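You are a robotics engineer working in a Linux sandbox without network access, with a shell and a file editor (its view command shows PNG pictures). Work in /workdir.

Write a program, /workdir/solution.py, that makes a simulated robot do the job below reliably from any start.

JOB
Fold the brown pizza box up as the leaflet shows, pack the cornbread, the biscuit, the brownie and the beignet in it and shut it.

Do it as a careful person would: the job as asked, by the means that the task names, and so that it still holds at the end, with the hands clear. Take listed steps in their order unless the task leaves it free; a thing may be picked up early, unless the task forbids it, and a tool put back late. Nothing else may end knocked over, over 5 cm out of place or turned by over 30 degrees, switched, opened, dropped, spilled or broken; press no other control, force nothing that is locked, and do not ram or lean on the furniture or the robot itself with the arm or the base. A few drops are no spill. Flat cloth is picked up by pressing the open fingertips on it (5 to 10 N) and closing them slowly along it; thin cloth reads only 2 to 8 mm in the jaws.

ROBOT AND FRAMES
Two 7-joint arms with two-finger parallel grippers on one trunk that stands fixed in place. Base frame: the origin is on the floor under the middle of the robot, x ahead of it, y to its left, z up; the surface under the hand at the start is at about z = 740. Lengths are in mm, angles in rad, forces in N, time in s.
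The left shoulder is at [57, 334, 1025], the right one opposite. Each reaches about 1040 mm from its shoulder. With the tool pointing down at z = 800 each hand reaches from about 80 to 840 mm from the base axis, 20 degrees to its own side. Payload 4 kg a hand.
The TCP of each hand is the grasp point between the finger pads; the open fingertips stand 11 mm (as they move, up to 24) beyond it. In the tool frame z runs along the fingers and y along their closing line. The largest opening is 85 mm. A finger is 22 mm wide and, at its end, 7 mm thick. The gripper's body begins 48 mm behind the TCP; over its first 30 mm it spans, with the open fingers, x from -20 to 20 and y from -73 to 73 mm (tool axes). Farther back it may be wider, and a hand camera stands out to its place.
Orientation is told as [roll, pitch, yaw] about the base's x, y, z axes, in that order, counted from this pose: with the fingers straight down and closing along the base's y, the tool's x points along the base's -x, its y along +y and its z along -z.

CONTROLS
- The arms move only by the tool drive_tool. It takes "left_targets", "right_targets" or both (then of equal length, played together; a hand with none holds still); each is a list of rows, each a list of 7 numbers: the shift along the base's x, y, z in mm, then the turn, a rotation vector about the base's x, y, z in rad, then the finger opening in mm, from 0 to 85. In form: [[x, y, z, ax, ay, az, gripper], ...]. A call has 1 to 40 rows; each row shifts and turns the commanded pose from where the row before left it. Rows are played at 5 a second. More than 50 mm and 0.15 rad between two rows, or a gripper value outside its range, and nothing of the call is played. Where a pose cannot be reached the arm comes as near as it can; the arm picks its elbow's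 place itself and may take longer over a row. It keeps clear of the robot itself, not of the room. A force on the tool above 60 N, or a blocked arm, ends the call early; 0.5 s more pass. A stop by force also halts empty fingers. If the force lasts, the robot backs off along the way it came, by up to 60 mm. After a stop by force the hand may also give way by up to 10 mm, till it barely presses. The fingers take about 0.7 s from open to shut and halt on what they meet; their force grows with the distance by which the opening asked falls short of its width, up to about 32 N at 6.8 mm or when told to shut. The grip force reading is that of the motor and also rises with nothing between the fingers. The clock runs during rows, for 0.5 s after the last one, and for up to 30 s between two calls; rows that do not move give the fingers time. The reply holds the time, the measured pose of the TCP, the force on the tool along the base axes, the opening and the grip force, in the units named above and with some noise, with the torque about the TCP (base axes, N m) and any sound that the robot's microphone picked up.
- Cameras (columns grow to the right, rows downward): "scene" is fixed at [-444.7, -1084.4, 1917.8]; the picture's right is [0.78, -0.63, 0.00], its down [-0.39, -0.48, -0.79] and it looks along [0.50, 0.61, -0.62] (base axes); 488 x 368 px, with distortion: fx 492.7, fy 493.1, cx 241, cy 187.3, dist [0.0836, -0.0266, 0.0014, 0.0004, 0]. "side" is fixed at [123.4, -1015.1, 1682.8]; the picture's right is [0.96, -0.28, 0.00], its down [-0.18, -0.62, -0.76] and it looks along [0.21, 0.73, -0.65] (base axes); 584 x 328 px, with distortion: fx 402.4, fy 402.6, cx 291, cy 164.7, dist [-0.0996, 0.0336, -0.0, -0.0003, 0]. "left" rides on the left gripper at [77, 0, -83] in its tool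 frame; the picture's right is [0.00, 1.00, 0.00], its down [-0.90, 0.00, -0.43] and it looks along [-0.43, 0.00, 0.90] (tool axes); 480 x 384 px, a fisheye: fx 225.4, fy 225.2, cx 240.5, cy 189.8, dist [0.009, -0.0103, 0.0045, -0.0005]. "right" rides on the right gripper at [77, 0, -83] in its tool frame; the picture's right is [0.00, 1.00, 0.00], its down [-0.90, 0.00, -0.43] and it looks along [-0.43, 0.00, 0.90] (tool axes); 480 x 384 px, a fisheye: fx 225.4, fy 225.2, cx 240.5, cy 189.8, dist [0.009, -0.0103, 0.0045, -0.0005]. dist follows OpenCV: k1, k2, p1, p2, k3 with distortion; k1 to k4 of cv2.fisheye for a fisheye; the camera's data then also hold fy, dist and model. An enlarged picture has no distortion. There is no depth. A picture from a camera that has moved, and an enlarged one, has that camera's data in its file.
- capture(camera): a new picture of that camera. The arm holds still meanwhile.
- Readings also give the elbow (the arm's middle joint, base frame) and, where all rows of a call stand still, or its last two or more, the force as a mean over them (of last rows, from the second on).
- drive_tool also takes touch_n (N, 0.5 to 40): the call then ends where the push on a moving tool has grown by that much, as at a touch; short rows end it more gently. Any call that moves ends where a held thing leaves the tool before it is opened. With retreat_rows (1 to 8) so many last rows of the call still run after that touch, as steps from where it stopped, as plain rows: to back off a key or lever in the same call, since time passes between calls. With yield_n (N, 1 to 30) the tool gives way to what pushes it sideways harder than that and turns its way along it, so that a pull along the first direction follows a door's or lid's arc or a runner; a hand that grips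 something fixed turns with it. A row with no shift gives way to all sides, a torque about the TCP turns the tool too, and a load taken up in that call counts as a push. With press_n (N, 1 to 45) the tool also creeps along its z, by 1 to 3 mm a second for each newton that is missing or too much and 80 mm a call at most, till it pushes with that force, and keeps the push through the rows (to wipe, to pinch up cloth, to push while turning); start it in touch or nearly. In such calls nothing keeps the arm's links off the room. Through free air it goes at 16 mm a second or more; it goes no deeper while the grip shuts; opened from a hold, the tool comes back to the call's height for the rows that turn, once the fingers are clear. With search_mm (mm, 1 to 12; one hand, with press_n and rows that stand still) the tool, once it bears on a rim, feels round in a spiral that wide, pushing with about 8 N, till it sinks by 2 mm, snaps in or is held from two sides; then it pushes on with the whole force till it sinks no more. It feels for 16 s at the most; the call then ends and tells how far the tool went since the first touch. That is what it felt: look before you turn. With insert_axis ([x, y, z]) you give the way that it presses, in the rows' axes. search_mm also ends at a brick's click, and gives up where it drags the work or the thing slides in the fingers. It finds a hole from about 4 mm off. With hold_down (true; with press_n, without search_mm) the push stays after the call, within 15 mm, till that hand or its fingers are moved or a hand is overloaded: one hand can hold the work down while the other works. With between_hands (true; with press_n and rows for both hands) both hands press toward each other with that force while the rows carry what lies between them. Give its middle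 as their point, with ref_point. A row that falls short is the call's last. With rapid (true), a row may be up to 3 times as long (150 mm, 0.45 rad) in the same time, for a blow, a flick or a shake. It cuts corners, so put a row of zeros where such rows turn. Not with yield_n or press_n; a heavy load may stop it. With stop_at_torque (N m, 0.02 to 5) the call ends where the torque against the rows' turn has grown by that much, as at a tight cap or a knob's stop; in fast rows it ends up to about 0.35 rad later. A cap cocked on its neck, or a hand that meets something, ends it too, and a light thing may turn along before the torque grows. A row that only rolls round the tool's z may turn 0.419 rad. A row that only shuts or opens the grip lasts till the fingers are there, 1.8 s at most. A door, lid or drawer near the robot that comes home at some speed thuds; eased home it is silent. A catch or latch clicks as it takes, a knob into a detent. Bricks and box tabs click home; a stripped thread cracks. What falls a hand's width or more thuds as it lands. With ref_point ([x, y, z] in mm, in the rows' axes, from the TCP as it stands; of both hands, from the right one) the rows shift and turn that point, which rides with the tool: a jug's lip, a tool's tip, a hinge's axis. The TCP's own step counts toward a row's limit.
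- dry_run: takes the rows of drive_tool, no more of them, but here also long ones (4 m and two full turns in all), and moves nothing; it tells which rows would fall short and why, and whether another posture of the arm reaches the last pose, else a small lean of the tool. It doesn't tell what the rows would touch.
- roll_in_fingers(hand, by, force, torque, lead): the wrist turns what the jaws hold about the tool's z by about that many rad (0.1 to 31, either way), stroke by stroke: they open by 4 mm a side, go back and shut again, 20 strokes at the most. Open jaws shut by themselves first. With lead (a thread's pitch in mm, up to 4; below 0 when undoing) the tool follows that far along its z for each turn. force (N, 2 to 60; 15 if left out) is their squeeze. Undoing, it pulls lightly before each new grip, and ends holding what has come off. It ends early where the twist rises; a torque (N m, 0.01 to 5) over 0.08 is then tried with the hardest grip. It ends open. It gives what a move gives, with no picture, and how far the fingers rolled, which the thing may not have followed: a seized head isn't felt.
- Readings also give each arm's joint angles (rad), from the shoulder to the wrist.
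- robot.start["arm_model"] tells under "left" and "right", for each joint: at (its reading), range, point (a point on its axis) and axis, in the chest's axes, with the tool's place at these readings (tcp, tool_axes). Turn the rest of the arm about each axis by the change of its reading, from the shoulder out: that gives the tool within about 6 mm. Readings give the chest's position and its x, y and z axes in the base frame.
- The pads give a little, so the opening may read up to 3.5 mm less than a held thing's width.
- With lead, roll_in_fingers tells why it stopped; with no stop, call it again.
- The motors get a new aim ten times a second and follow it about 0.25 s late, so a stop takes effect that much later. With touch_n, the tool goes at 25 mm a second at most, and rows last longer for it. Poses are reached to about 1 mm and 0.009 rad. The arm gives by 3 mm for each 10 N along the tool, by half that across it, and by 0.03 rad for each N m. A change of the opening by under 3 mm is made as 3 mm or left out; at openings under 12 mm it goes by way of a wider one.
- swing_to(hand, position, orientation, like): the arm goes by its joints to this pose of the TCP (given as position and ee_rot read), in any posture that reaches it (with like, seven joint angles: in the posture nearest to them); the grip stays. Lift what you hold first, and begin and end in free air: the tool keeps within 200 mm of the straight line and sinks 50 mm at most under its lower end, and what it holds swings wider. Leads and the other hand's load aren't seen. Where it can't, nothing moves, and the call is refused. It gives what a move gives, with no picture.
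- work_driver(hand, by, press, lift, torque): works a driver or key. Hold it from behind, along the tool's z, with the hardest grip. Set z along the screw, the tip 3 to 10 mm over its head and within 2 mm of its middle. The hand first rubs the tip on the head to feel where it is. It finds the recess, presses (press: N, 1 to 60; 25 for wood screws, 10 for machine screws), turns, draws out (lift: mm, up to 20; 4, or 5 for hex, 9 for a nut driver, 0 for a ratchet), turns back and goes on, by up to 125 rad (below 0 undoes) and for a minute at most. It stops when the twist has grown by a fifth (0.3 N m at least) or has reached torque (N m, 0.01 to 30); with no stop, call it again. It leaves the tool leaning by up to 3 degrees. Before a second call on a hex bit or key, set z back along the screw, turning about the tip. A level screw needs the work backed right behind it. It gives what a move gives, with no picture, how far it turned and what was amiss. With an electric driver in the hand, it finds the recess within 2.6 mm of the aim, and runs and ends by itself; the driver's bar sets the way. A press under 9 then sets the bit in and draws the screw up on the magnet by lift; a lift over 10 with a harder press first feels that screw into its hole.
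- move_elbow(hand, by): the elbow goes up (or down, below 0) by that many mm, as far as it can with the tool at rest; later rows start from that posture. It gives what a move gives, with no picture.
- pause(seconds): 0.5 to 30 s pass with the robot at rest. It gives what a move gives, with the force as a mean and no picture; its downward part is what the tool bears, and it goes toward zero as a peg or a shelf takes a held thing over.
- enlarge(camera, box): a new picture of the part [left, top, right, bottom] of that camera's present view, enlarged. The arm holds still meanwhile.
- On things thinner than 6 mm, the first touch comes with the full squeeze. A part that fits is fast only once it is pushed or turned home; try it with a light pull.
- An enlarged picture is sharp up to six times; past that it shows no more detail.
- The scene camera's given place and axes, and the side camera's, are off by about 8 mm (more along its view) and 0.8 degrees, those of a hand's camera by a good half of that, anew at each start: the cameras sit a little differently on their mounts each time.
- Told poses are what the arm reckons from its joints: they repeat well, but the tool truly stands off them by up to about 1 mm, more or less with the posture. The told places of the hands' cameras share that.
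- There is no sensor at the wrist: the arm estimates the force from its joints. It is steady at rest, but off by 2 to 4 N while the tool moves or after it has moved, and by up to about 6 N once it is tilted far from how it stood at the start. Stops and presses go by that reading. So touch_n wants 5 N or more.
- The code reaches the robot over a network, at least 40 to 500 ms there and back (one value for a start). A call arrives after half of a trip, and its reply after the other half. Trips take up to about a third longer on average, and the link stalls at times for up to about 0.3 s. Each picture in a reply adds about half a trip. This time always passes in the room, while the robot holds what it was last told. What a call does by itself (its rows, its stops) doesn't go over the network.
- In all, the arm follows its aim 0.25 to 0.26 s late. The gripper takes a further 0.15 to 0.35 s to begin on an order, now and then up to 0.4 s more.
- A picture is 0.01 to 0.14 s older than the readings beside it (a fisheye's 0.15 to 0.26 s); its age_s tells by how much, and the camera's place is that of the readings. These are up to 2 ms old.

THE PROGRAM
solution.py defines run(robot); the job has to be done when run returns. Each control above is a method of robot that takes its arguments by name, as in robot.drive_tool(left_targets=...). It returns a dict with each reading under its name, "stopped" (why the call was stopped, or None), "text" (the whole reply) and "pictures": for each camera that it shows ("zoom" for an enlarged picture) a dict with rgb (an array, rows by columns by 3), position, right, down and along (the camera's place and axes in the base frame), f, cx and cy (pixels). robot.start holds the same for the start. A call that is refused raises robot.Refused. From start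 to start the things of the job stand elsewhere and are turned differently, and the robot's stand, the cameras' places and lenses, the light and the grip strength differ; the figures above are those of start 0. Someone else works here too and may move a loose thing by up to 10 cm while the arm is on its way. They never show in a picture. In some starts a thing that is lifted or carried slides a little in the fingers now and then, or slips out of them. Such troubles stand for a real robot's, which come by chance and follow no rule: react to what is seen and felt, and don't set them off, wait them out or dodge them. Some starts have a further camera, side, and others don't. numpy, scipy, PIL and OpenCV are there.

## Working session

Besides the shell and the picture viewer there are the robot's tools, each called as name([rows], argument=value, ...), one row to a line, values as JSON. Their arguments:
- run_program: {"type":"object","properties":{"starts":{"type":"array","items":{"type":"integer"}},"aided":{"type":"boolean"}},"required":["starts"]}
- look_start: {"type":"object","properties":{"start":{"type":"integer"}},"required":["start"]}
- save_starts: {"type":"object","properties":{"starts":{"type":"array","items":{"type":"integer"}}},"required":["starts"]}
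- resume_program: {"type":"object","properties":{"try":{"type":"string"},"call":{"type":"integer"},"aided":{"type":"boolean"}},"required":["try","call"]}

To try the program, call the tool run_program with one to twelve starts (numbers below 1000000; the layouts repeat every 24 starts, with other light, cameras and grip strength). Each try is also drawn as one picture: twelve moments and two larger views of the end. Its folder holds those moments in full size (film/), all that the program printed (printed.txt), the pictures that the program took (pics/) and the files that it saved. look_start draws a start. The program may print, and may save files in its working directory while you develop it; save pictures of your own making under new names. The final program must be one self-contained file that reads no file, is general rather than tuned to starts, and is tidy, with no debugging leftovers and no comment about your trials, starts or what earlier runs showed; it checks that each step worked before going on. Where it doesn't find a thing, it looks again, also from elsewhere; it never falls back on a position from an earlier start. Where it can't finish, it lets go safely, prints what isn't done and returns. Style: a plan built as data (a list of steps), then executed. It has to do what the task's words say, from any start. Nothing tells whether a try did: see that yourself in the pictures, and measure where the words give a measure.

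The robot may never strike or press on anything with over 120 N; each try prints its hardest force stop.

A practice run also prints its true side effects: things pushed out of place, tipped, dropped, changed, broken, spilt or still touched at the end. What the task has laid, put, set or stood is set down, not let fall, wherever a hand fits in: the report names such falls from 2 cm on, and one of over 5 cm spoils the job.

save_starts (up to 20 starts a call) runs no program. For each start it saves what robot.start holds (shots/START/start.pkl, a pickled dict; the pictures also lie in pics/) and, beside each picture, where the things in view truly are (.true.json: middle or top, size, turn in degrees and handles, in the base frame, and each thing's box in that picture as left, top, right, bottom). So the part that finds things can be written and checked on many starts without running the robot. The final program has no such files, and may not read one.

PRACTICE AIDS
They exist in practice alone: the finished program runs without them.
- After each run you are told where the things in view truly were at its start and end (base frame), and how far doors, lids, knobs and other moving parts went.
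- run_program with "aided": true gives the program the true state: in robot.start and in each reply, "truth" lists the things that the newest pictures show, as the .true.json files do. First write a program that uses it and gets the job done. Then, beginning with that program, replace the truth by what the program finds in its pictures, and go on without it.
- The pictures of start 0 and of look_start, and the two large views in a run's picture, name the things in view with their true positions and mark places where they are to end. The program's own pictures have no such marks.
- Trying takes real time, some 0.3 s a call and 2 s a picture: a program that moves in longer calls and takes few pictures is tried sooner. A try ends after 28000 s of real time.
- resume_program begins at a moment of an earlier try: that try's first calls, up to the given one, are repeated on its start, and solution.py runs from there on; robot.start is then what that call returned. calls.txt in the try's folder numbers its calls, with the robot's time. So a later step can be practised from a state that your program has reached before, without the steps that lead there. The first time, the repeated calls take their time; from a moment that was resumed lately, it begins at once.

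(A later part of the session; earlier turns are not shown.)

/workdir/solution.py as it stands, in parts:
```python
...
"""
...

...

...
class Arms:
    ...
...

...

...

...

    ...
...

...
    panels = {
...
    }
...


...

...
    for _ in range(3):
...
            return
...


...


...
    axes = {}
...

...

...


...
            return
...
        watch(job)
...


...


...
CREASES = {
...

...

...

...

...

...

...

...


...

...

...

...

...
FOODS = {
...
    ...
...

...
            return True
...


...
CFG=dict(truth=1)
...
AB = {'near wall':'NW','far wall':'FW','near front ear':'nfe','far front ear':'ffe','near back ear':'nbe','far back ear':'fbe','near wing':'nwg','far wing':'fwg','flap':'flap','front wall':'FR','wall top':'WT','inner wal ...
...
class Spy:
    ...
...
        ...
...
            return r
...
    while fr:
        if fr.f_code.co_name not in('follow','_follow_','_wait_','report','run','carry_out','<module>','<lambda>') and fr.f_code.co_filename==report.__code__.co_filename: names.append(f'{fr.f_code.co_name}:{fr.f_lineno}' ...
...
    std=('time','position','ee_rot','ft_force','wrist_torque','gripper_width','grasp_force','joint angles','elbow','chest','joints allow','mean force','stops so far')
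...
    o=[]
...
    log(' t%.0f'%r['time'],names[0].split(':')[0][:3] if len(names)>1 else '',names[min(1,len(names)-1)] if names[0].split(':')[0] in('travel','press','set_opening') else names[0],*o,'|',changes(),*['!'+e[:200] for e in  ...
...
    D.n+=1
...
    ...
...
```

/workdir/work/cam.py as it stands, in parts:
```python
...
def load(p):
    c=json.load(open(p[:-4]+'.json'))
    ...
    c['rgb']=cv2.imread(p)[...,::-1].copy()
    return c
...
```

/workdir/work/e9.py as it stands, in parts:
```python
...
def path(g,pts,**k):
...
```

```bash
cd /workdir
cat > work/s_base.py <<'E'
"""Fold a pizza box from its flat blank, pack four pastries in it and shut the lid.

Lengths are in mm and angles in degrees. The box frame has its origin on the table under
the middle of the box's floor: u runs across the box, away from the robot, v runs along it
toward the front wall, and z is up.
"""
from collections import namedtuple

import cv2
import numpy as np
from scipy.spatial.transform import Rotation

TABLE = 740.0
X, Y, Z = np.eye(3)
HANDS = ("left", "right")
OTHER = {"left": "right", "right": "left"}
SIDE = {"left": 1, "right": -1}
WORK_YAW = {"left": 270, "right": 90}  # closing along u, cameras facing away from each other
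SHOULDER = {"left": np.array([60, 330, 1025.0]), "right": np.array([60, -330, 1025.0])}
WRIST_TO_TIP = 334
REACH = (290, 695)  # of the wrist from the shoulder
FINGERS_DOWN = np.diag([-1.0, 1.0, -1.0])

Pose = namedtuple("Pose", "position axes opening")


class Trouble(Exception):
    """A step cannot go on as planned."""


# ---------------------------------------------------------------- geometry

def sin(angle):
    return np.sin(np.radians(angle))


def cos(angle):
    return np.cos(np.radians(angle))


def wrap(angle, period=360):
    return (angle + period / 2) % period - period / 2


def turn(axis, angle):
    return Rotation.from_rotvec(np.radians(angle) * np.asarray(axis, float)).as_matrix()


def tool(yaw, lean_u=0, lean_v=0):
    """Tool axes: fingers down, turned by yaw, the wrist leaning toward +u and +v."""
    return turn(Y, lean_u) @ turn(X, -lean_v) @ turn(Z, yaw) @ FINGERS_DOWN


def tip_length(opening):
    """How far the fingertips stand beyond the TCP."""
    return np.sqrt(57.1 ** 2 - (opening / 2 - 4.9) ** 2) - 32.5


class Frame:
    """A place and a heading on the table."""

    def __init__(self, x=0.0, y=0.0, yaw=0.0):
        self.place = np.array([x, y, yaw], float)

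    @property
    def axes(self):
        return turn(Z, self.place[2])

    @property
    def origin(self):
        return np.array([self.place[0], self.place[1], TABLE])

    def world(self, points):
        return self.origin + np.asarray(points, float) @ self.axes.T

    def local(self, points):
        return (np.asarray(points, float) - self.origin) @ self.axes

    def tip(self, point, axes, opening=0, offset=(0, 0, 0)):
        """The pose that puts the middle of the fingertips, plus a tool offset, at a point."""
        axes = self.axes @ axes
        lever = np.array([0, 0, tip_length(opening)]) + offset
        return Pose(self.world(point) - axes @ lever, axes, opening)

    def to_wrist(self, hand, point, axes):
        return self.world(np.asarray(point, float) - axes[:, 2] * WRIST_TO_TIP) - SHOULDER[hand]

    def reachable(self, hand, points, axes):
        """These tool axes, leaned no more than the arm needs to reach all the points."""
        for _ in range(40):
            spans = sorted((self.to_wrist(hand, p, axes) for p in points), key=np.linalg.norm)
            if np.linalg.norm(spans[-1]) > REACH[1]:
                toward = -spans[-1]
            elif np.linalg.norm(spans[0]) < REACH[0]:
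                toward = spans[0]
            else:
                break
            axis = np.cross(Z, toward @ self.axes)
            axes = turn(axis / np.linalg.norm(axis), 1) @ axes
        return axes


# ---------------------------------------------------------------- arms

class Arms:
    """Drives both hands through absolute poses and keeps the commanded ones."""

    def __init__(self, robot):
        self.robot = robot
        self.reply = robot.start
        self.clicks = 0
        self.aim = {hand: self.measured(hand) for hand in HANDS}

    def measured(self, hand):
        axes = Rotation.from_euler("xyz", self.reply[hand + "_ee_rot"]).as_matrix() @ FINGERS_DOWN
        opening = float(np.clip(self.reply[hand + "_gripper_width"], 0, 85))
        return Pose(np.array(self.reply[hand + "_position"], float), axes, opening)

    def force(self, hand):
        return np.array(self.reply[hand + "_ft_force"], float)

    def adopt(self, hand):
        """Count further moves from where the hand really is."""
        self.aim[hand] = self.measured(hand)._replace(opening=self.aim[hand].opening)

    def shifted(self, hand, shift):
        return self.aim[hand]._replace(position=self.aim[hand].position + shift)

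    def raised(self, hand, height):
        """The hand's pose moved straight up until its fingertips are this high."""
        aim = self.aim[hand]
        tip = aim.position + aim.axes[:, 2] * tip_length(aim.opening)
        return self.shifted(hand, Z * max(TABLE + height - tip[2], 0))

    def follow(self, step=40, still=0, **paths):
        """Play a pose or a list of poses for each hand, at most `step` mm in a row."""
        paths = {hand: [path] if isinstance(path, Pose) else path for hand, path in paths.items()}
        rows = {hand: [] for hand in paths}
        for poses in zip(*paths.values()):
            moves = [(pose.position - self.aim[hand].position,
                      Rotation.from_matrix(pose.axes @ self.aim[hand].axes.T).as_rotvec())
                     for hand, pose in zip(paths, poses)]
            count = max(int(max(np.linalg.norm(shift) / step, np.linalg.norm(spin) / 0.14)) + 1
                        for shift, spin in moves)
            for hand, pose, move in zip(paths, poses, moves):
                rows[hand] += [[*(np.concatenate(move) / count).tolist(), float(pose.opening)]] * count
                self.aim[hand] = pose
        for hand in paths:
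            rows[hand] += [[0, 0, 0, 0, 0, 0, float(self.aim[hand].opening)]] * still
        for first in range(0, len(rows[hand]), 40):
            self.note(self.robot.drive_tool(
                **{hand + "_targets": rows[hand][first:first + 40] for hand in paths}))
            if self.reply["stopped"]:
                for hand in HANDS:
                    self.adopt(hand)
                raise Trouble(self.reply["stopped"])
        for hand in paths:
            if hand + " hand out of reach" in self.reply["text"]:
                self.adopt(hand)

    def travel(self, step=40, **paths):
        """Move through free air and make sure of arriving."""
        goals = {hand: path if isinstance(path, Pose) else path[-1] for hand, path in paths.items()}
        for way in (paths, goals, goals):
            self.follow(step, 1, **way)
            for hand in goals:
                self.adopt(hand)
            if all(np.linalg.norm(self.aim[hand].position - goal.position) < 5 for hand, goal in goals.items()):
                return
        raise Trouble("a hand cannot reach its place")

    def press(self, hand, force, **others):
        """From 15 mm above a surface, push down on it with this force."""
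        idle = self.force(hand)[2]
        self.follow(4, **{hand: self.shifted(hand, -20 * Z)}, **others)
        for _ in range(3):
            push = self.force(hand)[2] - idle
            if abs(push - force) < 4:
                break
            give = self.measured(hand).position[2] - self.aim[hand].position[2]
            stiffness = np.clip(push / max(give, 2), 1.2, 3)
            self.follow(4, **{hand: self.shifted(hand, -Z * np.clip((force - push) / stiffness, -10, 12))})

    def set_opening(self, hand, opening):
        self.follow(still=3, **{hand: self.aim[hand]._replace(opening=opening)})

    def let_go(self, hand, opening):
        self.set_opening(hand, opening)
        self.adopt(hand)

    def unwind(self, hand, yaw):
        """Turn a hand that points down to this yaw, the way round that frees its last joint."""
        aim = self.aim[hand]
        now = np.degrees(np.arctan2(-aim.axes[0, 1], aim.axes[1, 1]))
        joint = np.degrees(self.reply[hand + "_joint angles"][6])
        by = min(wrap(yaw - now) + np.array([-360, 0, 360]), key=lambda d: abs(joint - SIDE[hand] * d))
        self.travel(**{hand: [Pose(aim.position, tool(now + by * k / 3), 0) for k in (1, 2, 3)]})

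    def wait(self, seconds):
        self.note(self.robot.pause(seconds=seconds))

    def note(self, reply):
        self.reply = reply
        self.clicks += sum(line.count("click") for line in reply["text"].splitlines() if line.startswith("heard"))


E
cat > work/s_model.py <<'E'
# ---------------------------------------------------------------- the box

CARD = 3.0
# A panel hinges on its parent along a line through `hinge`, square to `outward`.
# All are given as they lie in the flat blank.
Panel = namedtuple("Panel", "parent hinge outward outline")


def mirrored(half):
    return half + [(-u, v) for u, v in reversed(half)]


def blank():
    panels = {
        "floor": Panel(None, None, None, mirrored([(86.5, -91.5), (86.5, 91.5)])),
        "front wall": Panel("floor", (0, 91.5), (0, 1), mirrored([(85, 91.5), (85, 146.7)])),
        "wall top": Panel("front wall", (0, 146.7), (0, 1), mirrored([(85, 146.7), (85, 153.5)])),
        "inner wall": Panel("wall top", (0, 153.5), (0, 1), mirrored(
            [(82, 153.5), (79, 206.5), (63, 206.5), (62, 209.5), (32, 209.5), (31, 206.5)])),
        "back wall": Panel("floor", (0, -91.5), (0, -1), mirrored([(85, -146.5), (85, -91.5)])),
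        "lid": Panel("back wall", (0, -146.5), (0, -1), mirrored([(82.4, -320), (82.4, -146.5)])),
        "flap": Panel("lid", (0, -320), (0, -1), mirrored([(64, -365.5), (77, -320)])),
    }
    wing = [(82.4, -151), (90.4, -153), (103.4, -165), (118.4, -185), (128, -203), (128, -294), (82.4, -312)]
    ear = [(88, 88.3), (139, 88.3), (139, 129), (129, 148), (88, 148)]
    for side, s in (("near", -1), ("far", 1)):
        panels[side + " wall"] = Panel("floor", (86.5 * s, 0), (s, 0), [
            (86.5 * s, -88.3), (141 * s, -88.3), (141 * s, 88.3), (86.5 * s, 88.3)])
        panels[side + " wing"] = Panel("lid", (82.4 * s, 0), (s, 0), [(u * s, v) for u, v in wing])
        for end, e in (("back", -1), ("front", 1)):
            panels[f"{side} {end} ear"] = Panel(side + " wall", (0, 88.3 * e), (0, e),
                                                [(u * s, v * e) for u, v in ear])
    return panels


PANELS = blank()


class Box(Frame):
    """Where the box lies and how far each of its panels is folded."""

    def __init__(self, x=0.0, y=0.0, yaw=0.0):
        super().__init__(x, y, yaw)
        self.angles = {name: 0.0 for name, panel in PANELS.items() if panel.parent}

    def bends(self):
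        """For each panel, the turn and shift from the flat blank to the base frame."""
        bends = {"floor": (self.axes, self.origin)}
        for name, angle in self.angles.items():
            panel = PANELS[name]
            axes, shift = bends[panel.parent]
            bend = turn((panel.outward[1], -panel.outward[0], 0), angle)
            hinge = np.array([*panel.hinge, CARD / 2])
            bends[name] = (axes @ bend, shift + axes @ (hinge - bend @ hinge))
        return bends


E
cat > work/s_skills.py <<'E'
# ---------------------------------------------------------------- handling the card

def watch(job, **kwargs):
    """Raise both hands over the box and look at all of it."""
    def stance():
        box = job.box
        left = box.tip((0, 20, 170), box.reachable("left", [(0, 20, 170)], tool(270, 0, 4)))
        if box.angles["back wall"] > 12:
            return dict(left=left, right=box.tip((0, -330, 270), tool(180, 0, -15)))
        spot = (0, -200, 170)
        return dict(left=left, right=box.tip(spot, box.reachable("right", [spot], tool(90, 0, -4))))

    job.arms.travel(**{hand: job.arms.raised(hand, 130) for hand in HANDS})
    for _ in range(3):
        job.arms.travel(**stance())
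        if job.look(**kwargs) < 40:
            return
    raise Trouble("the box does not stay in place")


def hover(job, stance):
    """Go to the poses that stance() gives and make sure that the box is still under them."""
    job.arms.travel(**stance())
    if job.look() > 12:
        raise Trouble("the box has been moved")


def drag(job, goal):
    """Slide the box toward a place with a fingertip on its floor and one on its lid."""
    arms, start = job.arms, job.box.place.copy()
    spots = {"left": (0, 20), "right": (0, -220)}
    stretch = max(np.linalg.norm(Frame(*goal).world((*spot, 0)) - job.box.world((*spot, 0)))
                  for spot in spots.values())
    way = (goal - start) * min(1.2, 110 / stretch)
    frames = [Frame(*(start + way * t)) for t in np.linspace(0, 1, 6)]
    axes = {}
    for hand, spot in spots.items():
        points = [frame.world((*spot, 0)) - TABLE * Z for frame in frames]
        axes[hand] = Frame().reachable(hand, points, tool(WORK_YAW[hand], 0, 5 * SIDE[hand]))

    def fingers(frame, height):
        return {hand: frame.tip((*spot, height), frame.axes.T @ axes[hand]) for hand, spot in spots.items()}

    arms.travel(**fingers(frames[0], 90))
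    arms.travel(20, **fingers(frames[0], 15))
    arms.follow(4, **fingers(frames[0], -5))
    arms.follow(8, **{hand: [fingers(frame, -5)[hand] for frame in frames[1:]] for hand in HANDS})
    arms.travel(**{hand: arms.raised(hand, 90) for hand in HANDS})


def square_up(job, inset, clearance):
    """Bring the box square to the table: this far in from its edge and from other things."""
    for _ in range(10):
        goal = np.array([job.table_edge + inset, min(job.free_until - clearance[0], clearance[1]), 0])
        if np.all(np.abs(job.box.place - goal) < (8, 15, 3)):
            return
        drag(job, goal)
        watch(job)
    raise Trouble("the box does not slide into place")


def holder_axes(box, hand, spot, lean):
    return box.reachable(hand, [(*spot, 0)], tool(WORK_YAW[hand], 0, lean * SIDE[hand]))


def edge_lift(finger, length, to, overlap):
    """The arc on which a fingertip, pushed against a flat panel's edge, lifts it by friction."""
    return [finger(length * cos(a) - overlap * cos(a / 2), (length - 0.3 * overlap) * sin(a))
            for a in range(0, to + 1, 5)]


Crease = namedtuple("Crease", "hand yaw hinge length holder peak hold lean late_lean")
CREASES = {
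    "far wall": Crease("right", 90, (86.5, -10), 54.5, (-20, 10), 153, 8, 0, 18),
    "near wall": Crease("left", 270, (-86.5, 10), 54.5, (20, -10), 155, 8, 0, 18),
    "near wing": Crease("left", 270, (-82.4, -230), 45.6, (20, -250), 159, 8, 10, 18),
    "far wing": Crease("right", 90, (82.4, -250), 45.6, (-20, -230), 155, 8, 0, 18),
    "flap": Crease("right", 180, (0, -320), 45.5, (0, -215), 125, 0, 0, 0),
}


def crease(job, name, attempt=0):
    """Fold a panel up from the table and overbend it, so that it springs back to upright."""
    arms, box, spec = job.arms, job.box, CREASES[name]
    hand, holder, length = spec.hand, OTHER[spec.hand], spec.length
    hinge, outward = np.array([*spec.hinge, 0]), np.array([*PANELS[name].outward, 0])
    upright = tool(spec.yaw)
    pad_back = (0, -7 * np.sign(upright[:, 1] @ outward), 0)

    def leaned(lean):
        return turn(np.cross(Z, outward), 2) @ tool(spec.yaw, 0, lean * SIDE[hand])

    least = next((lean for lean in range(spec.lean, 34, 2) if np.linalg.norm(
        box.to_wrist(hand, hinge + outward * length / 2, leaned(lean))) < REACH[1]), 34)

    def finger(out, height, late=0):
        lean = least + late * max(spec.late_lean - least, 0)
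        return box.tip(hinge + outward * out + Z * (height + 8.5 * sin(lean)), leaned(lean), 0, pad_back)

    def against(angle):
        radius, gap = length - 12, np.interp(angle, [90, 130], [7, 1.5])
        return finger(radius * cos(angle) + gap * sin(angle), radius * sin(angle) - gap * cos(angle),
                      np.interp(angle, [90, 120], [0.5, 1]))

    def hold(height):
        return box.tip((*spec.holder, height), holder_axes(box, holder, spec.holder, 24))

    hover(job, lambda: {hand: finger(length + 8, 100), holder: hold(100)})
    arms.travel(25, **{hand: finger(length + 8, 12), holder: hold(18)})
    lies_flat = box.angles[name] < 14
    arms.press(holder, 35, **{hand: finger(length + 7, -4.5 if lies_flat else 0)})
    if lies_flat:
        overlap = 13 + 2 * attempt
        arms.follow(3, **{hand: finger(length - overlap, -4.5), holder: arms.shifted(holder, box.axes @ outward * 4)})
        arms.follow(5, **{hand: edge_lift(finger, length, 50, overlap)})
        arms.follow(12, **{hand: [finger(length + 9, length * 0.75), finger(length + 11, 10), finger(length + 11, 0)]})
    scale = length / 54.5
    arms.follow(6, **{hand: [finger(length + 3, 0), finger(length - 7, 0), finger(length - 11, 10 * scale),
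                             finger(length - 17 * scale, 20 * scale), finger(25.5 * scale, 31 * scale, 0.2),
                             finger(13.5, length - 15.5, 0.4), against(90)]})
    peak = spec.peak + (4 * attempt if box.angles[name] > 50 else 0)
    arms.follow(10, **{hand: [against(a) for a in np.linspace(95, peak, 7)]})
    if spec.hold:
        arms.wait(spec.hold)
    arms.follow(15, **{hand: [against(a) for a in np.linspace(peak, 90, 5)]
                       + [finger(length - 12, length - 10, 1), finger(length - 12, 100, 1)]})
    arms.travel(**{holder: arms.raised(holder, 100)})
    watch(job, unsure=[name])


def fold_ears(job, end, attempt=0):
    """Sweep the two ears at one end of the side walls in over the floor."""
    arms, box = job.arms, job.box
    e = 1 if end == "front" else -1
    hand = "left" if end == "front" else "right"
    holder, spot = OTHER[hand], (0, -40 * e)
    ears = {s: f"{side} {end} ear" for side, s in (("far", 1), ("near", -1))}

    def finger(s, angle, height=22):
        axes = box.reachable(hand, [(125 * s, 135 * e, 22), (40 * s, 60 * e, 22)], tool(WORK_YAW[hand], 0, 8 * e))
        along, normal = np.array([-sin(angle), cos(angle)]), np.array([cos(angle), sin(angle)])
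        thickness = max(np.abs(normal) @ (7, 11), np.abs(normal) @ (13.5, 7.5)) + CARD / 2
        u, v = np.array([86.5, 88.3]) + 45 * along + thickness * normal
        return box.tip((u * s, v * e, height), axes)

    def hold(height):
        return box.tip((*spot, height), holder_axes(box, holder, spot, 18))

    hover(job, lambda: {hand: box.tip((0, 120 * e, 110), holder_axes(box, hand, (0, 120 * e), 8)), holder: hold(100)})
    arms.travel(25, **{holder: hold(18)})
    arms.press(holder, 25)
    for s, name in ears.items():
        if box.angles[name] > EAR_FOLDED:
            continue
        arms.travel(**{hand: finger(s, -35, 100)})
        arms.travel(25, **{hand: finger(s, -35)})
        arms.follow(10, **{hand: [finger(s, a) for a in range(-30, 146, 5)]})
        arms.wait(8)
        arms.follow(15, **{hand: [finger(s, a) for a in range(145, 54, -15)] + [finger(s, 55, 100)]})
    arms.travel(**{holder: arms.raised(holder, 100)})
    watch(job, unsure=list(ears.values()))


EAR_FOLDED = 60


def roll_front(job, attempt=0):
    """Raise the front wall, roll the inner wall over the ears and press its tabs home."""
    arms, box = job.arms, job.box
    press_spot = (-68, 84, 55)
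    tilt = next((t for t in range(0, 24, 2) if np.linalg.norm(
        box.to_wrist("right", press_spot, tool(90, t - 12, -30))) > REACH[0]), 24)

    def pusher(v, height, opening=0, lean=2):
        return box.tip((0, v, height), tool(180, 0, lean), opening, (0, opening / 2 + 7, 0))

    def swing(radius, angle, dv=0, dz=0, opening=0, lean=2):
        return pusher(91.5 + radius * cos(angle) + dv, radius * sin(angle) + dz, opening, lean)

    def jaws(v, height, opening, lean=0):
        return box.tip((0, v, height), tool(180, 0, lean), opening, (0, -opening / 2, 0))

    def hold(height):
        return box.tip((0, -30, height), holder_axes(box, "right", (0, -30), 15))

    hover(job, lambda: dict(left=pusher(215, 100), right=hold(100)))
    arms.travel(25, left=pusher(214, 12), right=hold(18))
    arms.press("right", 35, left=pusher(214, -4.5))
    overlap = 12 + 2 * attempt
    arms.follow(3, left=pusher(206.5 - overlap, -4.5), right=arms.shifted("right", box.axes @ Y * 3))
    arms.follow(5, left=edge_lift(lambda out, height: pusher(151 + out, height), 55.5, 60, overlap))
    arms.follow(12, left=[pusher(218, 50), pusher(220, 8)])
    arms.follow(6, left=[pusher(208, 8), pusher(198, 18), swing(104, 26, 6, -17), swing(104, 35, 6, -17)])
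    arms.follow(8, left=[swing(104, a, 5, -16) for a in (45, 55, 62)])
    arms.follow(8, left=[swing(91, 70, 3, 0, 20, 6), swing(91, 85, 2, 0, 38, 12),
                         swing(91, 97, 0, 0, 38, 16), swing(91, 108, 0, 0, 38, 20)])
    arms.follow(6, left=[jaws(98, 62, 38, 20), jaws(94, 52, 38, 20), jaws(94, 42, 38, 20)])
    for height, opening, lean in ((32, 38, 12), (26, 36, 6), (22, 30, 0), (19, 22, 0), (17, 14, 0)):
        arms.follow(6, 1, left=jaws(94, height, opening, lean))
    arms.set_opening("left", 5)
    arms.follow(2, left=box.tip((0, 88, 12), tool(180, tilt), 5))

    def presser(height):
        return box.tip((*press_spot[:2], height), tool(90, tilt - 12, -30), 0, (6, 0, 0))

    arms.travel(right=arms.raised("right", 70))
    arms.follow(right=presser(88))
    arms.travel(15, right=presser(76))
    arms.press("right", 40)
    arms.wait(8)
    arms.travel(right=[presser(88), hold(130)])
    arms.let_go("left", 45)
    watch(job, unsure=["front wall", "wall top", "inner wall"])


def raise_back(job, attempt=0):
    """Swing the lid up by its flap, so that the back wall is creased against the ears."""
    arms, box = job.arms, job.box

    def grip(angle, opening, out=0):
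        lean = min(box.angles["flap"] - 90 + angle, 25)
        radius = 228.5 + 2 * min(angle / 20, 1)
        return box.tip((0, -91.5 - radius * cos(angle) + (16 + out) * sin(lean),
                        1.5 + radius * sin(angle) + (16 + out) * cos(lean)), tool(180, 0, lean), opening)

    def hold(height):
        return box.tip((0, 20, height), holder_axes(box, "left", (0, 20), 24))

    hover(job, lambda: dict(left=hold(100), right=grip(0, 30, 80)))
    arms.travel(25, left=hold(18), right=grip(0, 30, 40))
    arms.press("left", 28, right=grip(0, 30))
    arms.follow(still=4, right=grip(0, 0))
    arms.follow(20, right=[grip(a, 0) for a in np.linspace(5, 92, 18)])
    arms.wait(8)
    arms.follow(20, right=[grip(a, 0) for a in np.linspace(87, 52, 8)])
    arms.follow(still=3, right=grip(52, 30))
    arms.adopt("right")
    arms.travel(right=grip(52, 30, 60), left=arms.raised("left", 100))
    box.angles.update({"back wall": 35, "lid": 15})
    watch(job, unsure=["back wall", "lid", "flap"])


def shut_lid(job, attempt=0):
    """Bring the lid over with one open hand while the other tucks the flap in."""
    arms, box = job.arms, job.box

    def closer(angle, radius, opening, lean, out=0):
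        """The front finger on the lid, which has swung this far; the other behind the back wall."""
        along, outside = np.array([-cos(angle), sin(angle)]), np.array([-sin(angle), -cos(angle)])
        root = np.array([-91.5, 1.5]) + 55 * (along if angle <= 90 else np.array([0, 1]))
        face = np.clip(-4 * outside @ (cos(lean), -sin(lean)), -1, 1)
        return box.tip((0, *(root + radius * along + (1.5 + out) * outside)), tool(180, 0, lean), opening,
                       (0, -(opening / 2 + 3.5 + 3.5 * face), 0))

    def rising(angle):
        return closer(angle, 135 - 0.9 * (angle - 50), max(angle - 60, 0), -60 + 0.55 * (angle - 50))

    def falling(angle):
        return closer(angle, np.interp(angle, [90, 150, 186], [99, 76, 74]), np.interp(angle, [90, 130], [30, 85]),
                      np.interp(angle, [90, 140], [-38, -30]))

    def tucker(v, height, lean):
        return box.tip((0, v, height), tool(270, 0, lean), 0, (-11, 0, 0))

    def hold(height):
        return box.tip((0, 80, height), tool(270, 0, 38))

    hover(job, lambda: dict(left=hold(120), right=box.tip((0, -330, 260), tool(180, 0, -20))))
    arms.travel(left=hold(78), right=box.tip((0, -300, 110), tool(180, 0, -58)))
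    arms.press("left", 26, right=closer(50, 135, 0, -60, 25))
    arms.follow(15, right=[rising(a) for a in range(50, 91, 5)])
    arms.follow(12, right=[falling(a) for a in range(95, 141, 5)])
    arms.travel(20, left=[hold(74), tucker(130, 72, 38), tucker(130, 78, 0)])
    arms.follow(8, right=[falling(a) for a in range(145, 161, 5)])
    arms.follow(6, left=[tucker(112, 78, 0), tucker(100, 70, 4), tucker(88, 64, 10), tucker(77, 63, 15)])
    arms.follow(3, right=[falling(168), falling(175)])
    arms.travel(15, left=[tucker(100, 66, 15), tucker(130, 100, 15)])
    arms.follow(3, right=falling(183))
    arms.wait(8)
    arms.travel(8, right=[arms.shifted("right", box.axes @ (0, -6, 10)), arms.shifted("right", box.axes @ (0, -20, 90))])
    box.angles.update({"back wall": 89, "lid": 90, "flap": 88})
    watch(job, unsure=["lid"])


# ---------------------------------------------------------------- handling the food

def pack(job, name, attempt=0):
    """Lift a pastry with a light grip and set it down on its spot in the box."""
    arms, kind = job.arms, FOODS[name]
    job.find_food(name)
    food = job.foods[name]
    yaw = 235 + wrap(food.place[2] - 235, 90)
    width = kind.size[1 - int(round((yaw - food.place[2]) / 90)) % 2]

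    def jaws(frame, point, heading, opening):
        return frame.tip(point, tool(heading), width)._replace(opening=opening)

    def over(height, opening):
        return jaws(Frame(*food.place[:2]), (0, 0, height), yaw, opening)

    def inside(height, opening):
        return jaws(job.box, (*kind.spot, height), 270, opening)

    arms.travel(left=over(120, width + 12))
    arms.travel(left=over(70, width + 12))
    arms.travel(12, left=over(food.rest + 14, width + 12))
    grip = width - kind.squeeze
    arms.set_opening("left", grip)
    arms.travel(15, left=over(90, grip))
    arms.travel(25, left=inside(90, grip))
    arms.travel(15, left=inside(35, grip))
    arms.follow(6, left=inside(CARD + 14.5, grip))
    arms.let_go("left", width + 5)
    arms.travel(20, left=inside(110, width + 5))
    job.packed.add(name)
    watch(job)


Kind = namedtuple("Kind", "size squeeze spot")
FOODS = {
    "cornbread": Kind((48, 48, 28), 2, (36, -38)),
    "biscuit": Kind((53, 53, 31), 3, (-36, -38)),
    "brownie": Kind((50, 46, 24), 4, (36, 35)),
    "beignet": Kind((54, 54, 29), 5, (-36, 35)),
}


E
cat > work/s_plan.py <<'E'
# ---------------------------------------------------------------- the plan

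def survey(job, attempt=0):
    arms, table = job.arms, Frame()
    for hand in HANDS:
        arms.unwind(hand, 180)
    arms.travel(left=table.tip((350, 60, 300), tool(180)), right=table.tip((350, -260, 300), tool(180)))
    job.look()
    arms.travel(left=table.tip((440, 0, 260), tool(180)), right=table.tip((440, -330, 260), tool(180)))
    job.look()
    box = job.box
    arms.travel(**{hand: box.tip((-50, v, 160), box.reachable(hand, [(-50, v, 160)], tool(180)))
                   for hand, v in (("left", 110), ("right", -210))})
    job.look()
    watch(job)


class Job:
    def __init__(self, robot):
        self.arms = Arms(robot)
        self.box = Box()
        self.foods = {}
        self.packed = set()


def folded(job, names, least):
    return all(job.box.angles[name] > least for name in names)


Step = namedtuple("Step", "title station action arguments done")
FLAT, ROLLED = (237, -170), (122, -60)
PLAN = [
    Step("find the blank", None, survey, (), lambda job: True),
    Step("fold the far wall up", (150, FLAT), crease, ("far wall",), lambda job: folded(job, ["far wall"], 80)),
    Step("fold the near wall up", (178, FLAT), crease, ("near wall",), lambda job: folded(job, ["near wall"], 80)),
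    Step("fold the back ears in", (175, FLAT), fold_ears, ("back",), lambda job: folded(job, ["near back ear", "far back ear"], 60)),
    Step("fold the front ears in", (175, FLAT), fold_ears, ("front",), lambda job: folded(job, ["near front ear", "far front ear"], 60)),
    Step("roll the front wall", (175, FLAT), roll_front, (), lambda job: folded(job, ["front wall", "wall top", "inner wall"], 72)),
    Step("fold the near wing", (163, ROLLED), crease, ("near wing",), lambda job: folded(job, ["near wing"], 82)),
    Step("fold the far wing", (163, ROLLED), crease, ("far wing",), lambda job: folded(job, ["far wing"], 82)),
    Step("fold the flap", (163, ROLLED), crease, ("flap",), lambda job: folded(job, ["flap"], 45)),
    Step("raise the back wall", (163, ROLLED), raise_back, (), lambda job: folded(job, ["back wall"], 20)),
    *[Step("pack the " + name, None, pack, (name,), lambda job, name=name: name in job.packed) for name in FOODS],
    Step("shut the lid", None, shut_lid, (), lambda job: folded(job, ["back wall", "lid"], 80)),
]


def carry_out(job, step):
    for attempt in range(2):
        if step.station:
            square_up(job, *step.station)
        step.action(job, *step.arguments, attempt=attempt)
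        if step.done(job):
            return True
    return False


def run(robot):
    job = Job(robot)
    for step in PLAN:
        if not carry_out(job, step):
            print("not done:", step.title)
            return
E
cat > work/dev.py <<'E'


# ================= DEV ONLY =================
import sys, pickle, traceback, time as _time
np.set_printoptions(precision=1, suppress=True, linewidth=220)
LOG = open('log.txt', 'w')
def log(*a): print(*a, file=LOG, flush=True)
TN = {'right side':'near wall','left side':'far wall','right front ear':'near front ear','left front ear':'far front ear','right back ear':'near back ear','left back ear':'far back ear',
      'right lid wing':'near wing','left lid wing':'far wing','lid flap':'flap','brown pizza box':'box'}
AB = {'near wall':'NW','far wall':'FW','near front ear':'nfe','far front ear':'ffe','near back ear':'nbe','far back ear':'fbe','near wing':'nwg','far wing':'fwg','flap':'flap','front wall':'FR','wall top':'WT','inner wall':'IW','back wall':'BW','lid':'lid'}
class D: truth={}; now={}; seen={}; job=None; n=0; shots=[]; step=''
class Spy:
    def __init__(s, r): s.r=r; s.start=r.start; s.Refused=r.Refused; s.take(r.start)
    def take(s, r):
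        if 'truth' in r:
            D.now={}
            for t in r['truth']:
                n=t['name'].replace('brown pizza box ',''); D.now[TN.get(n,n)]=t
            D.truth.update(D.now)
        return r
    def __getattr__(s, k):
        f=getattr(s.r,k)
        def g(**kw):
            r=s.take(f(**kw))
            if k=='capture': D.shots.append((kw['camera'],r['pictures'][kw['camera']],{q:r[q] for q in r if q.startswith(('left_','right_','time'))},dict(D.now)))
            return r
        return g
def true_place():
    b=D.truth['box']; c=np.array(b['centre'][:2],float); yaw=b['yaw']%360-180
    A=[(0,0)];P=[c]
    for n in ('near wall','far wall','front wall','back wall'):
        if n in D.now: A.append(PANELS[n].hinge);P.append(D.now[n]['pivot'][:2])
    A=np.array(A,float);P=np.array(P);a=A-A.mean(0);p=P-P.mean(0)
    if len(A)>3 and b['tilt']<2:
        y=np.degrees(np.arctan2((a[:,0]*p[:,1]-a[:,1]*p[:,0]).sum(),(a*p).sum()))
        yaw=float(np.clip(y,yaw-.5,yaw+.5)); c=P.mean(0)-turn(Z,yaw)[:2,:2]@A.mean(0)
    return np.array([*c,yaw])
def changes():
    A={AB[n]:round(t['now']) for n,t in D.now.items() if n in AB}
    if 'box' in D.now: b=D.now['box']; A['box']=(*[round(x) for x in b['centre']],round(b['yaw']%360-180),b['tilt'])
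    for n in FOODS:
        if n in D.now: A[n[:4]]=(*[round(x) for x in D.now[n]['centre']],D.now[n]['tilt'])
    o=' '.join(f"{n}{a}".replace(' ','') for n,a in sorted(A.items()) if D.seen.get(n,0)!=a); D.seen.update(A); return o
def report(arms, hands, aims=None):
    r=arms.reply; box=D.job.box; v=lambda a,f='%.0f':','.join(f%x for x in a)
    fr=sys._getframe(1); names=[]
    while fr:
        if fr.f_code.co_name not in('follow','_follow_','_wait_','report','run','carry_out','<module>','<lambda>') and fr.f_code.co_filename==report.__code__.co_filename: names.append(f'{fr.f_code.co_name}:{fr.f_lineno}')
        fr=fr.f_back
    std=('time','position','ee_rot','ft_force','wrist_torque','gripper_width','grasp_force','joint angles','elbow','chest','joints allow','mean force','stops so far')
    ex=[l for l in r['text'].split('\n') if l and not any(k in l.split(':')[0] for k in std)]
    o=[]
    for h in hands:
        m=arms.measured(h); tip=box.local(m.position+m.axes[:,2]*tip_length(m.opening))
        e=(m.position-aims[h].position)@box.axes if aims else None
        o.append(f"{h[0]}[{v(tip)}] F[{v(arms.force(h)@box.axes)}] w{m.opening:.0f}/{r[h+'_grasp_force']:.0f}"+(f" e[{v(e)}]" if aims and np.abs(e).max()>2.5 else ''))
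    log(' t%.0f'%r['time'],names[0].split(':')[0][:3] if len(names)>1 else '',names[min(1,len(names)-1)] if names[0].split(':')[0] in('travel','press','set_opening') else names[0],*o,'|',changes(),*['!'+e[:200] for e in ex])
_follow=Arms.follow
def _follow_(s, step=40, still=0, **paths):
    aims={h:(p if isinstance(p,Pose) else p[-1]) for h,p in paths.items()}
    try: _follow(s,step,still,**paths)
    finally: report(s,list(paths),aims)
Arms.follow=_follow_
_wait=Arms.wait
def _wait_(s,seconds): _wait(s,seconds); report(s,HANDS)
Arms.wait=_wait_
def dump(job, kw):
    D.n+=1
    shots=[(c,{**p,'rgb':cv2.imencode('.png',p['rgb'])[1]},r,t) for c,p,r,t in D.shots]
    pickle.dump(dict(step=D.step,kw=kw,shots=shots,truth=dict(D.truth),place=true_place() if 'box' in D.truth else None),open('look%03d.pkl'%D.n,'wb')); D.shots=[]
def elbows(job):
    r=job.arms.reply
    return ' '.join(f"{h[0]}E{np.round(r[h+'_elbow']).astype(int).tolist()} j7 {r[h+'_joint angles'][6]:.1f}".replace(', ',',') for h in HANDS)
if CFG.get('truth'):
    def look(job, **kw):
        old=job.box.place.copy(); seen={}
        for h in HANDS: job.arms.robot.capture(camera=h); seen.update(D.now)
        D.now=seen; job.box.place=true_place()
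        for n in job.box.angles:
            if n in D.truth: job.box.angles[n]=D.truth[n]['now']
        dump(job,kw); log('LOOK',D.n,job.box.place,elbows(job),changes())
        if not hasattr(job,'table_edge') and 'box leaflet' in D.truth and 'cornbread' in D.truth:
            lf=D.truth['box leaflet']['centre']; job.table_edge=204+50*int(round((lf[0]-537)/50))
            job.free_until=min([lf[1]-213]+[D.truth[n]['centre'][1]-48 for n in FOODS if n in D.truth]); log('table',job.table_edge,job.free_until)
        return np.linalg.norm(job.box.place[:2]-old[:2])
    Job.look=look
    def find_food(job,name):
        c=np.mean([D.truth[n]['centre'][:2] for n in FOODS if n not in job.packed],0)
        job.arms.travel(left=Frame().tip((c[0],c[1]-70,170),tool(270)))
        job.arms.robot.capture(camera='left'); dump(job,dict(food=name))
        t=D.truth[name]; f=Frame(*t['centre'][:2],t['yaw']); f.rest=t['foot_top_z'][0]-740; job.foods[name]=f
    Job.find_food=find_food
_carry=carry_out
def carry_out(job, step):
    D.step=step.title; log('=====',[s.title for s in PLAN].index(step.title),step.title,'t%.1f'%job.arms.reply['time'],'real %.0f'%(_time.time()-D.t0))
    ok=_carry(job,step); log('  ->',ok,{AB[n]:round(a) for n,a in job.box.angles.items() if abs(a)>2}); return ok
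_init=Job.__init__
def init(job, robot):
    D.job=job; _init(job,robot)
    if CFG.get('first'):
        for h in HANDS: job.arms.aim[h]=job.arms.aim[h]._replace(opening=0 if job.arms.aim[h].opening<2 else job.arms.aim[h].opening)
        for k,v in CFG.get('state',{}).items(): setattr(job,k,v)
        if CFG.get('truth'): job.look()
Job.__init__=init
_run=run
def run(robot):
    D.t0=_time.time()
    global PLAN
    titles=[s.title for s in PLAN]; PLAN=PLAN[CFG.get('first',0):CFG.get('last',99)]
    try: _run(Spy(robot))
    except Exception: log(traceback.format_exc()); print(traceback.format_exc()[-300:])
    print('END',D.step,{AB[n]:round(t['now']) for n,t in D.truth.items() if n in AB})
E
cat > work/mk.sh <<'E'
#!/bin/bash
# usage: mk.sh final | mk.sh "dict(truth=1)" [extra.py]
cd /workdir/work
P="s_base.py s_model.py $(ls s_vision.py 2>/dev/null) s_skills.py s_plan.py"
if [ "$1" = final ]; then cat $P > ../solution.py; else (cat $P; echo "CFG=$1"; cat dev.py $2) > ../solution.py; fi
python3 -m py_compile ../solution.py && rm -rf ../__pycache__
E
chmod +x work/mk.sh; work/mk.sh "dict(truth=1)"; python3 - <<'E'
import json,glob
N=set()
for f in glob.glob('/workdir/shots/*/pics/*.true.json'):
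    for t in json.load(open(f))['things']: N.add(t['name'])
print(sorted(N))
E
```

```text
['beignet', 'biscuit', 'blue serving board', 'box leaflet', 'brown pizza box', 'brown pizza box back wall', 'brown pizza box front wall', 'brown pizza box inner wall', 'brown pizza box inside', 'brown pizza box left back ear', 'brown pizza box left front ear', 'brown pizza box left lid wing', 'brown pizza box left side', 'brown pizza box lid', 'brown pizza box right back ear', 'brown pizza box right front ear', 'brown pizza box right side', 'brown pizza box wall top', 'brownie', 'cornbread', 'door lever']
```

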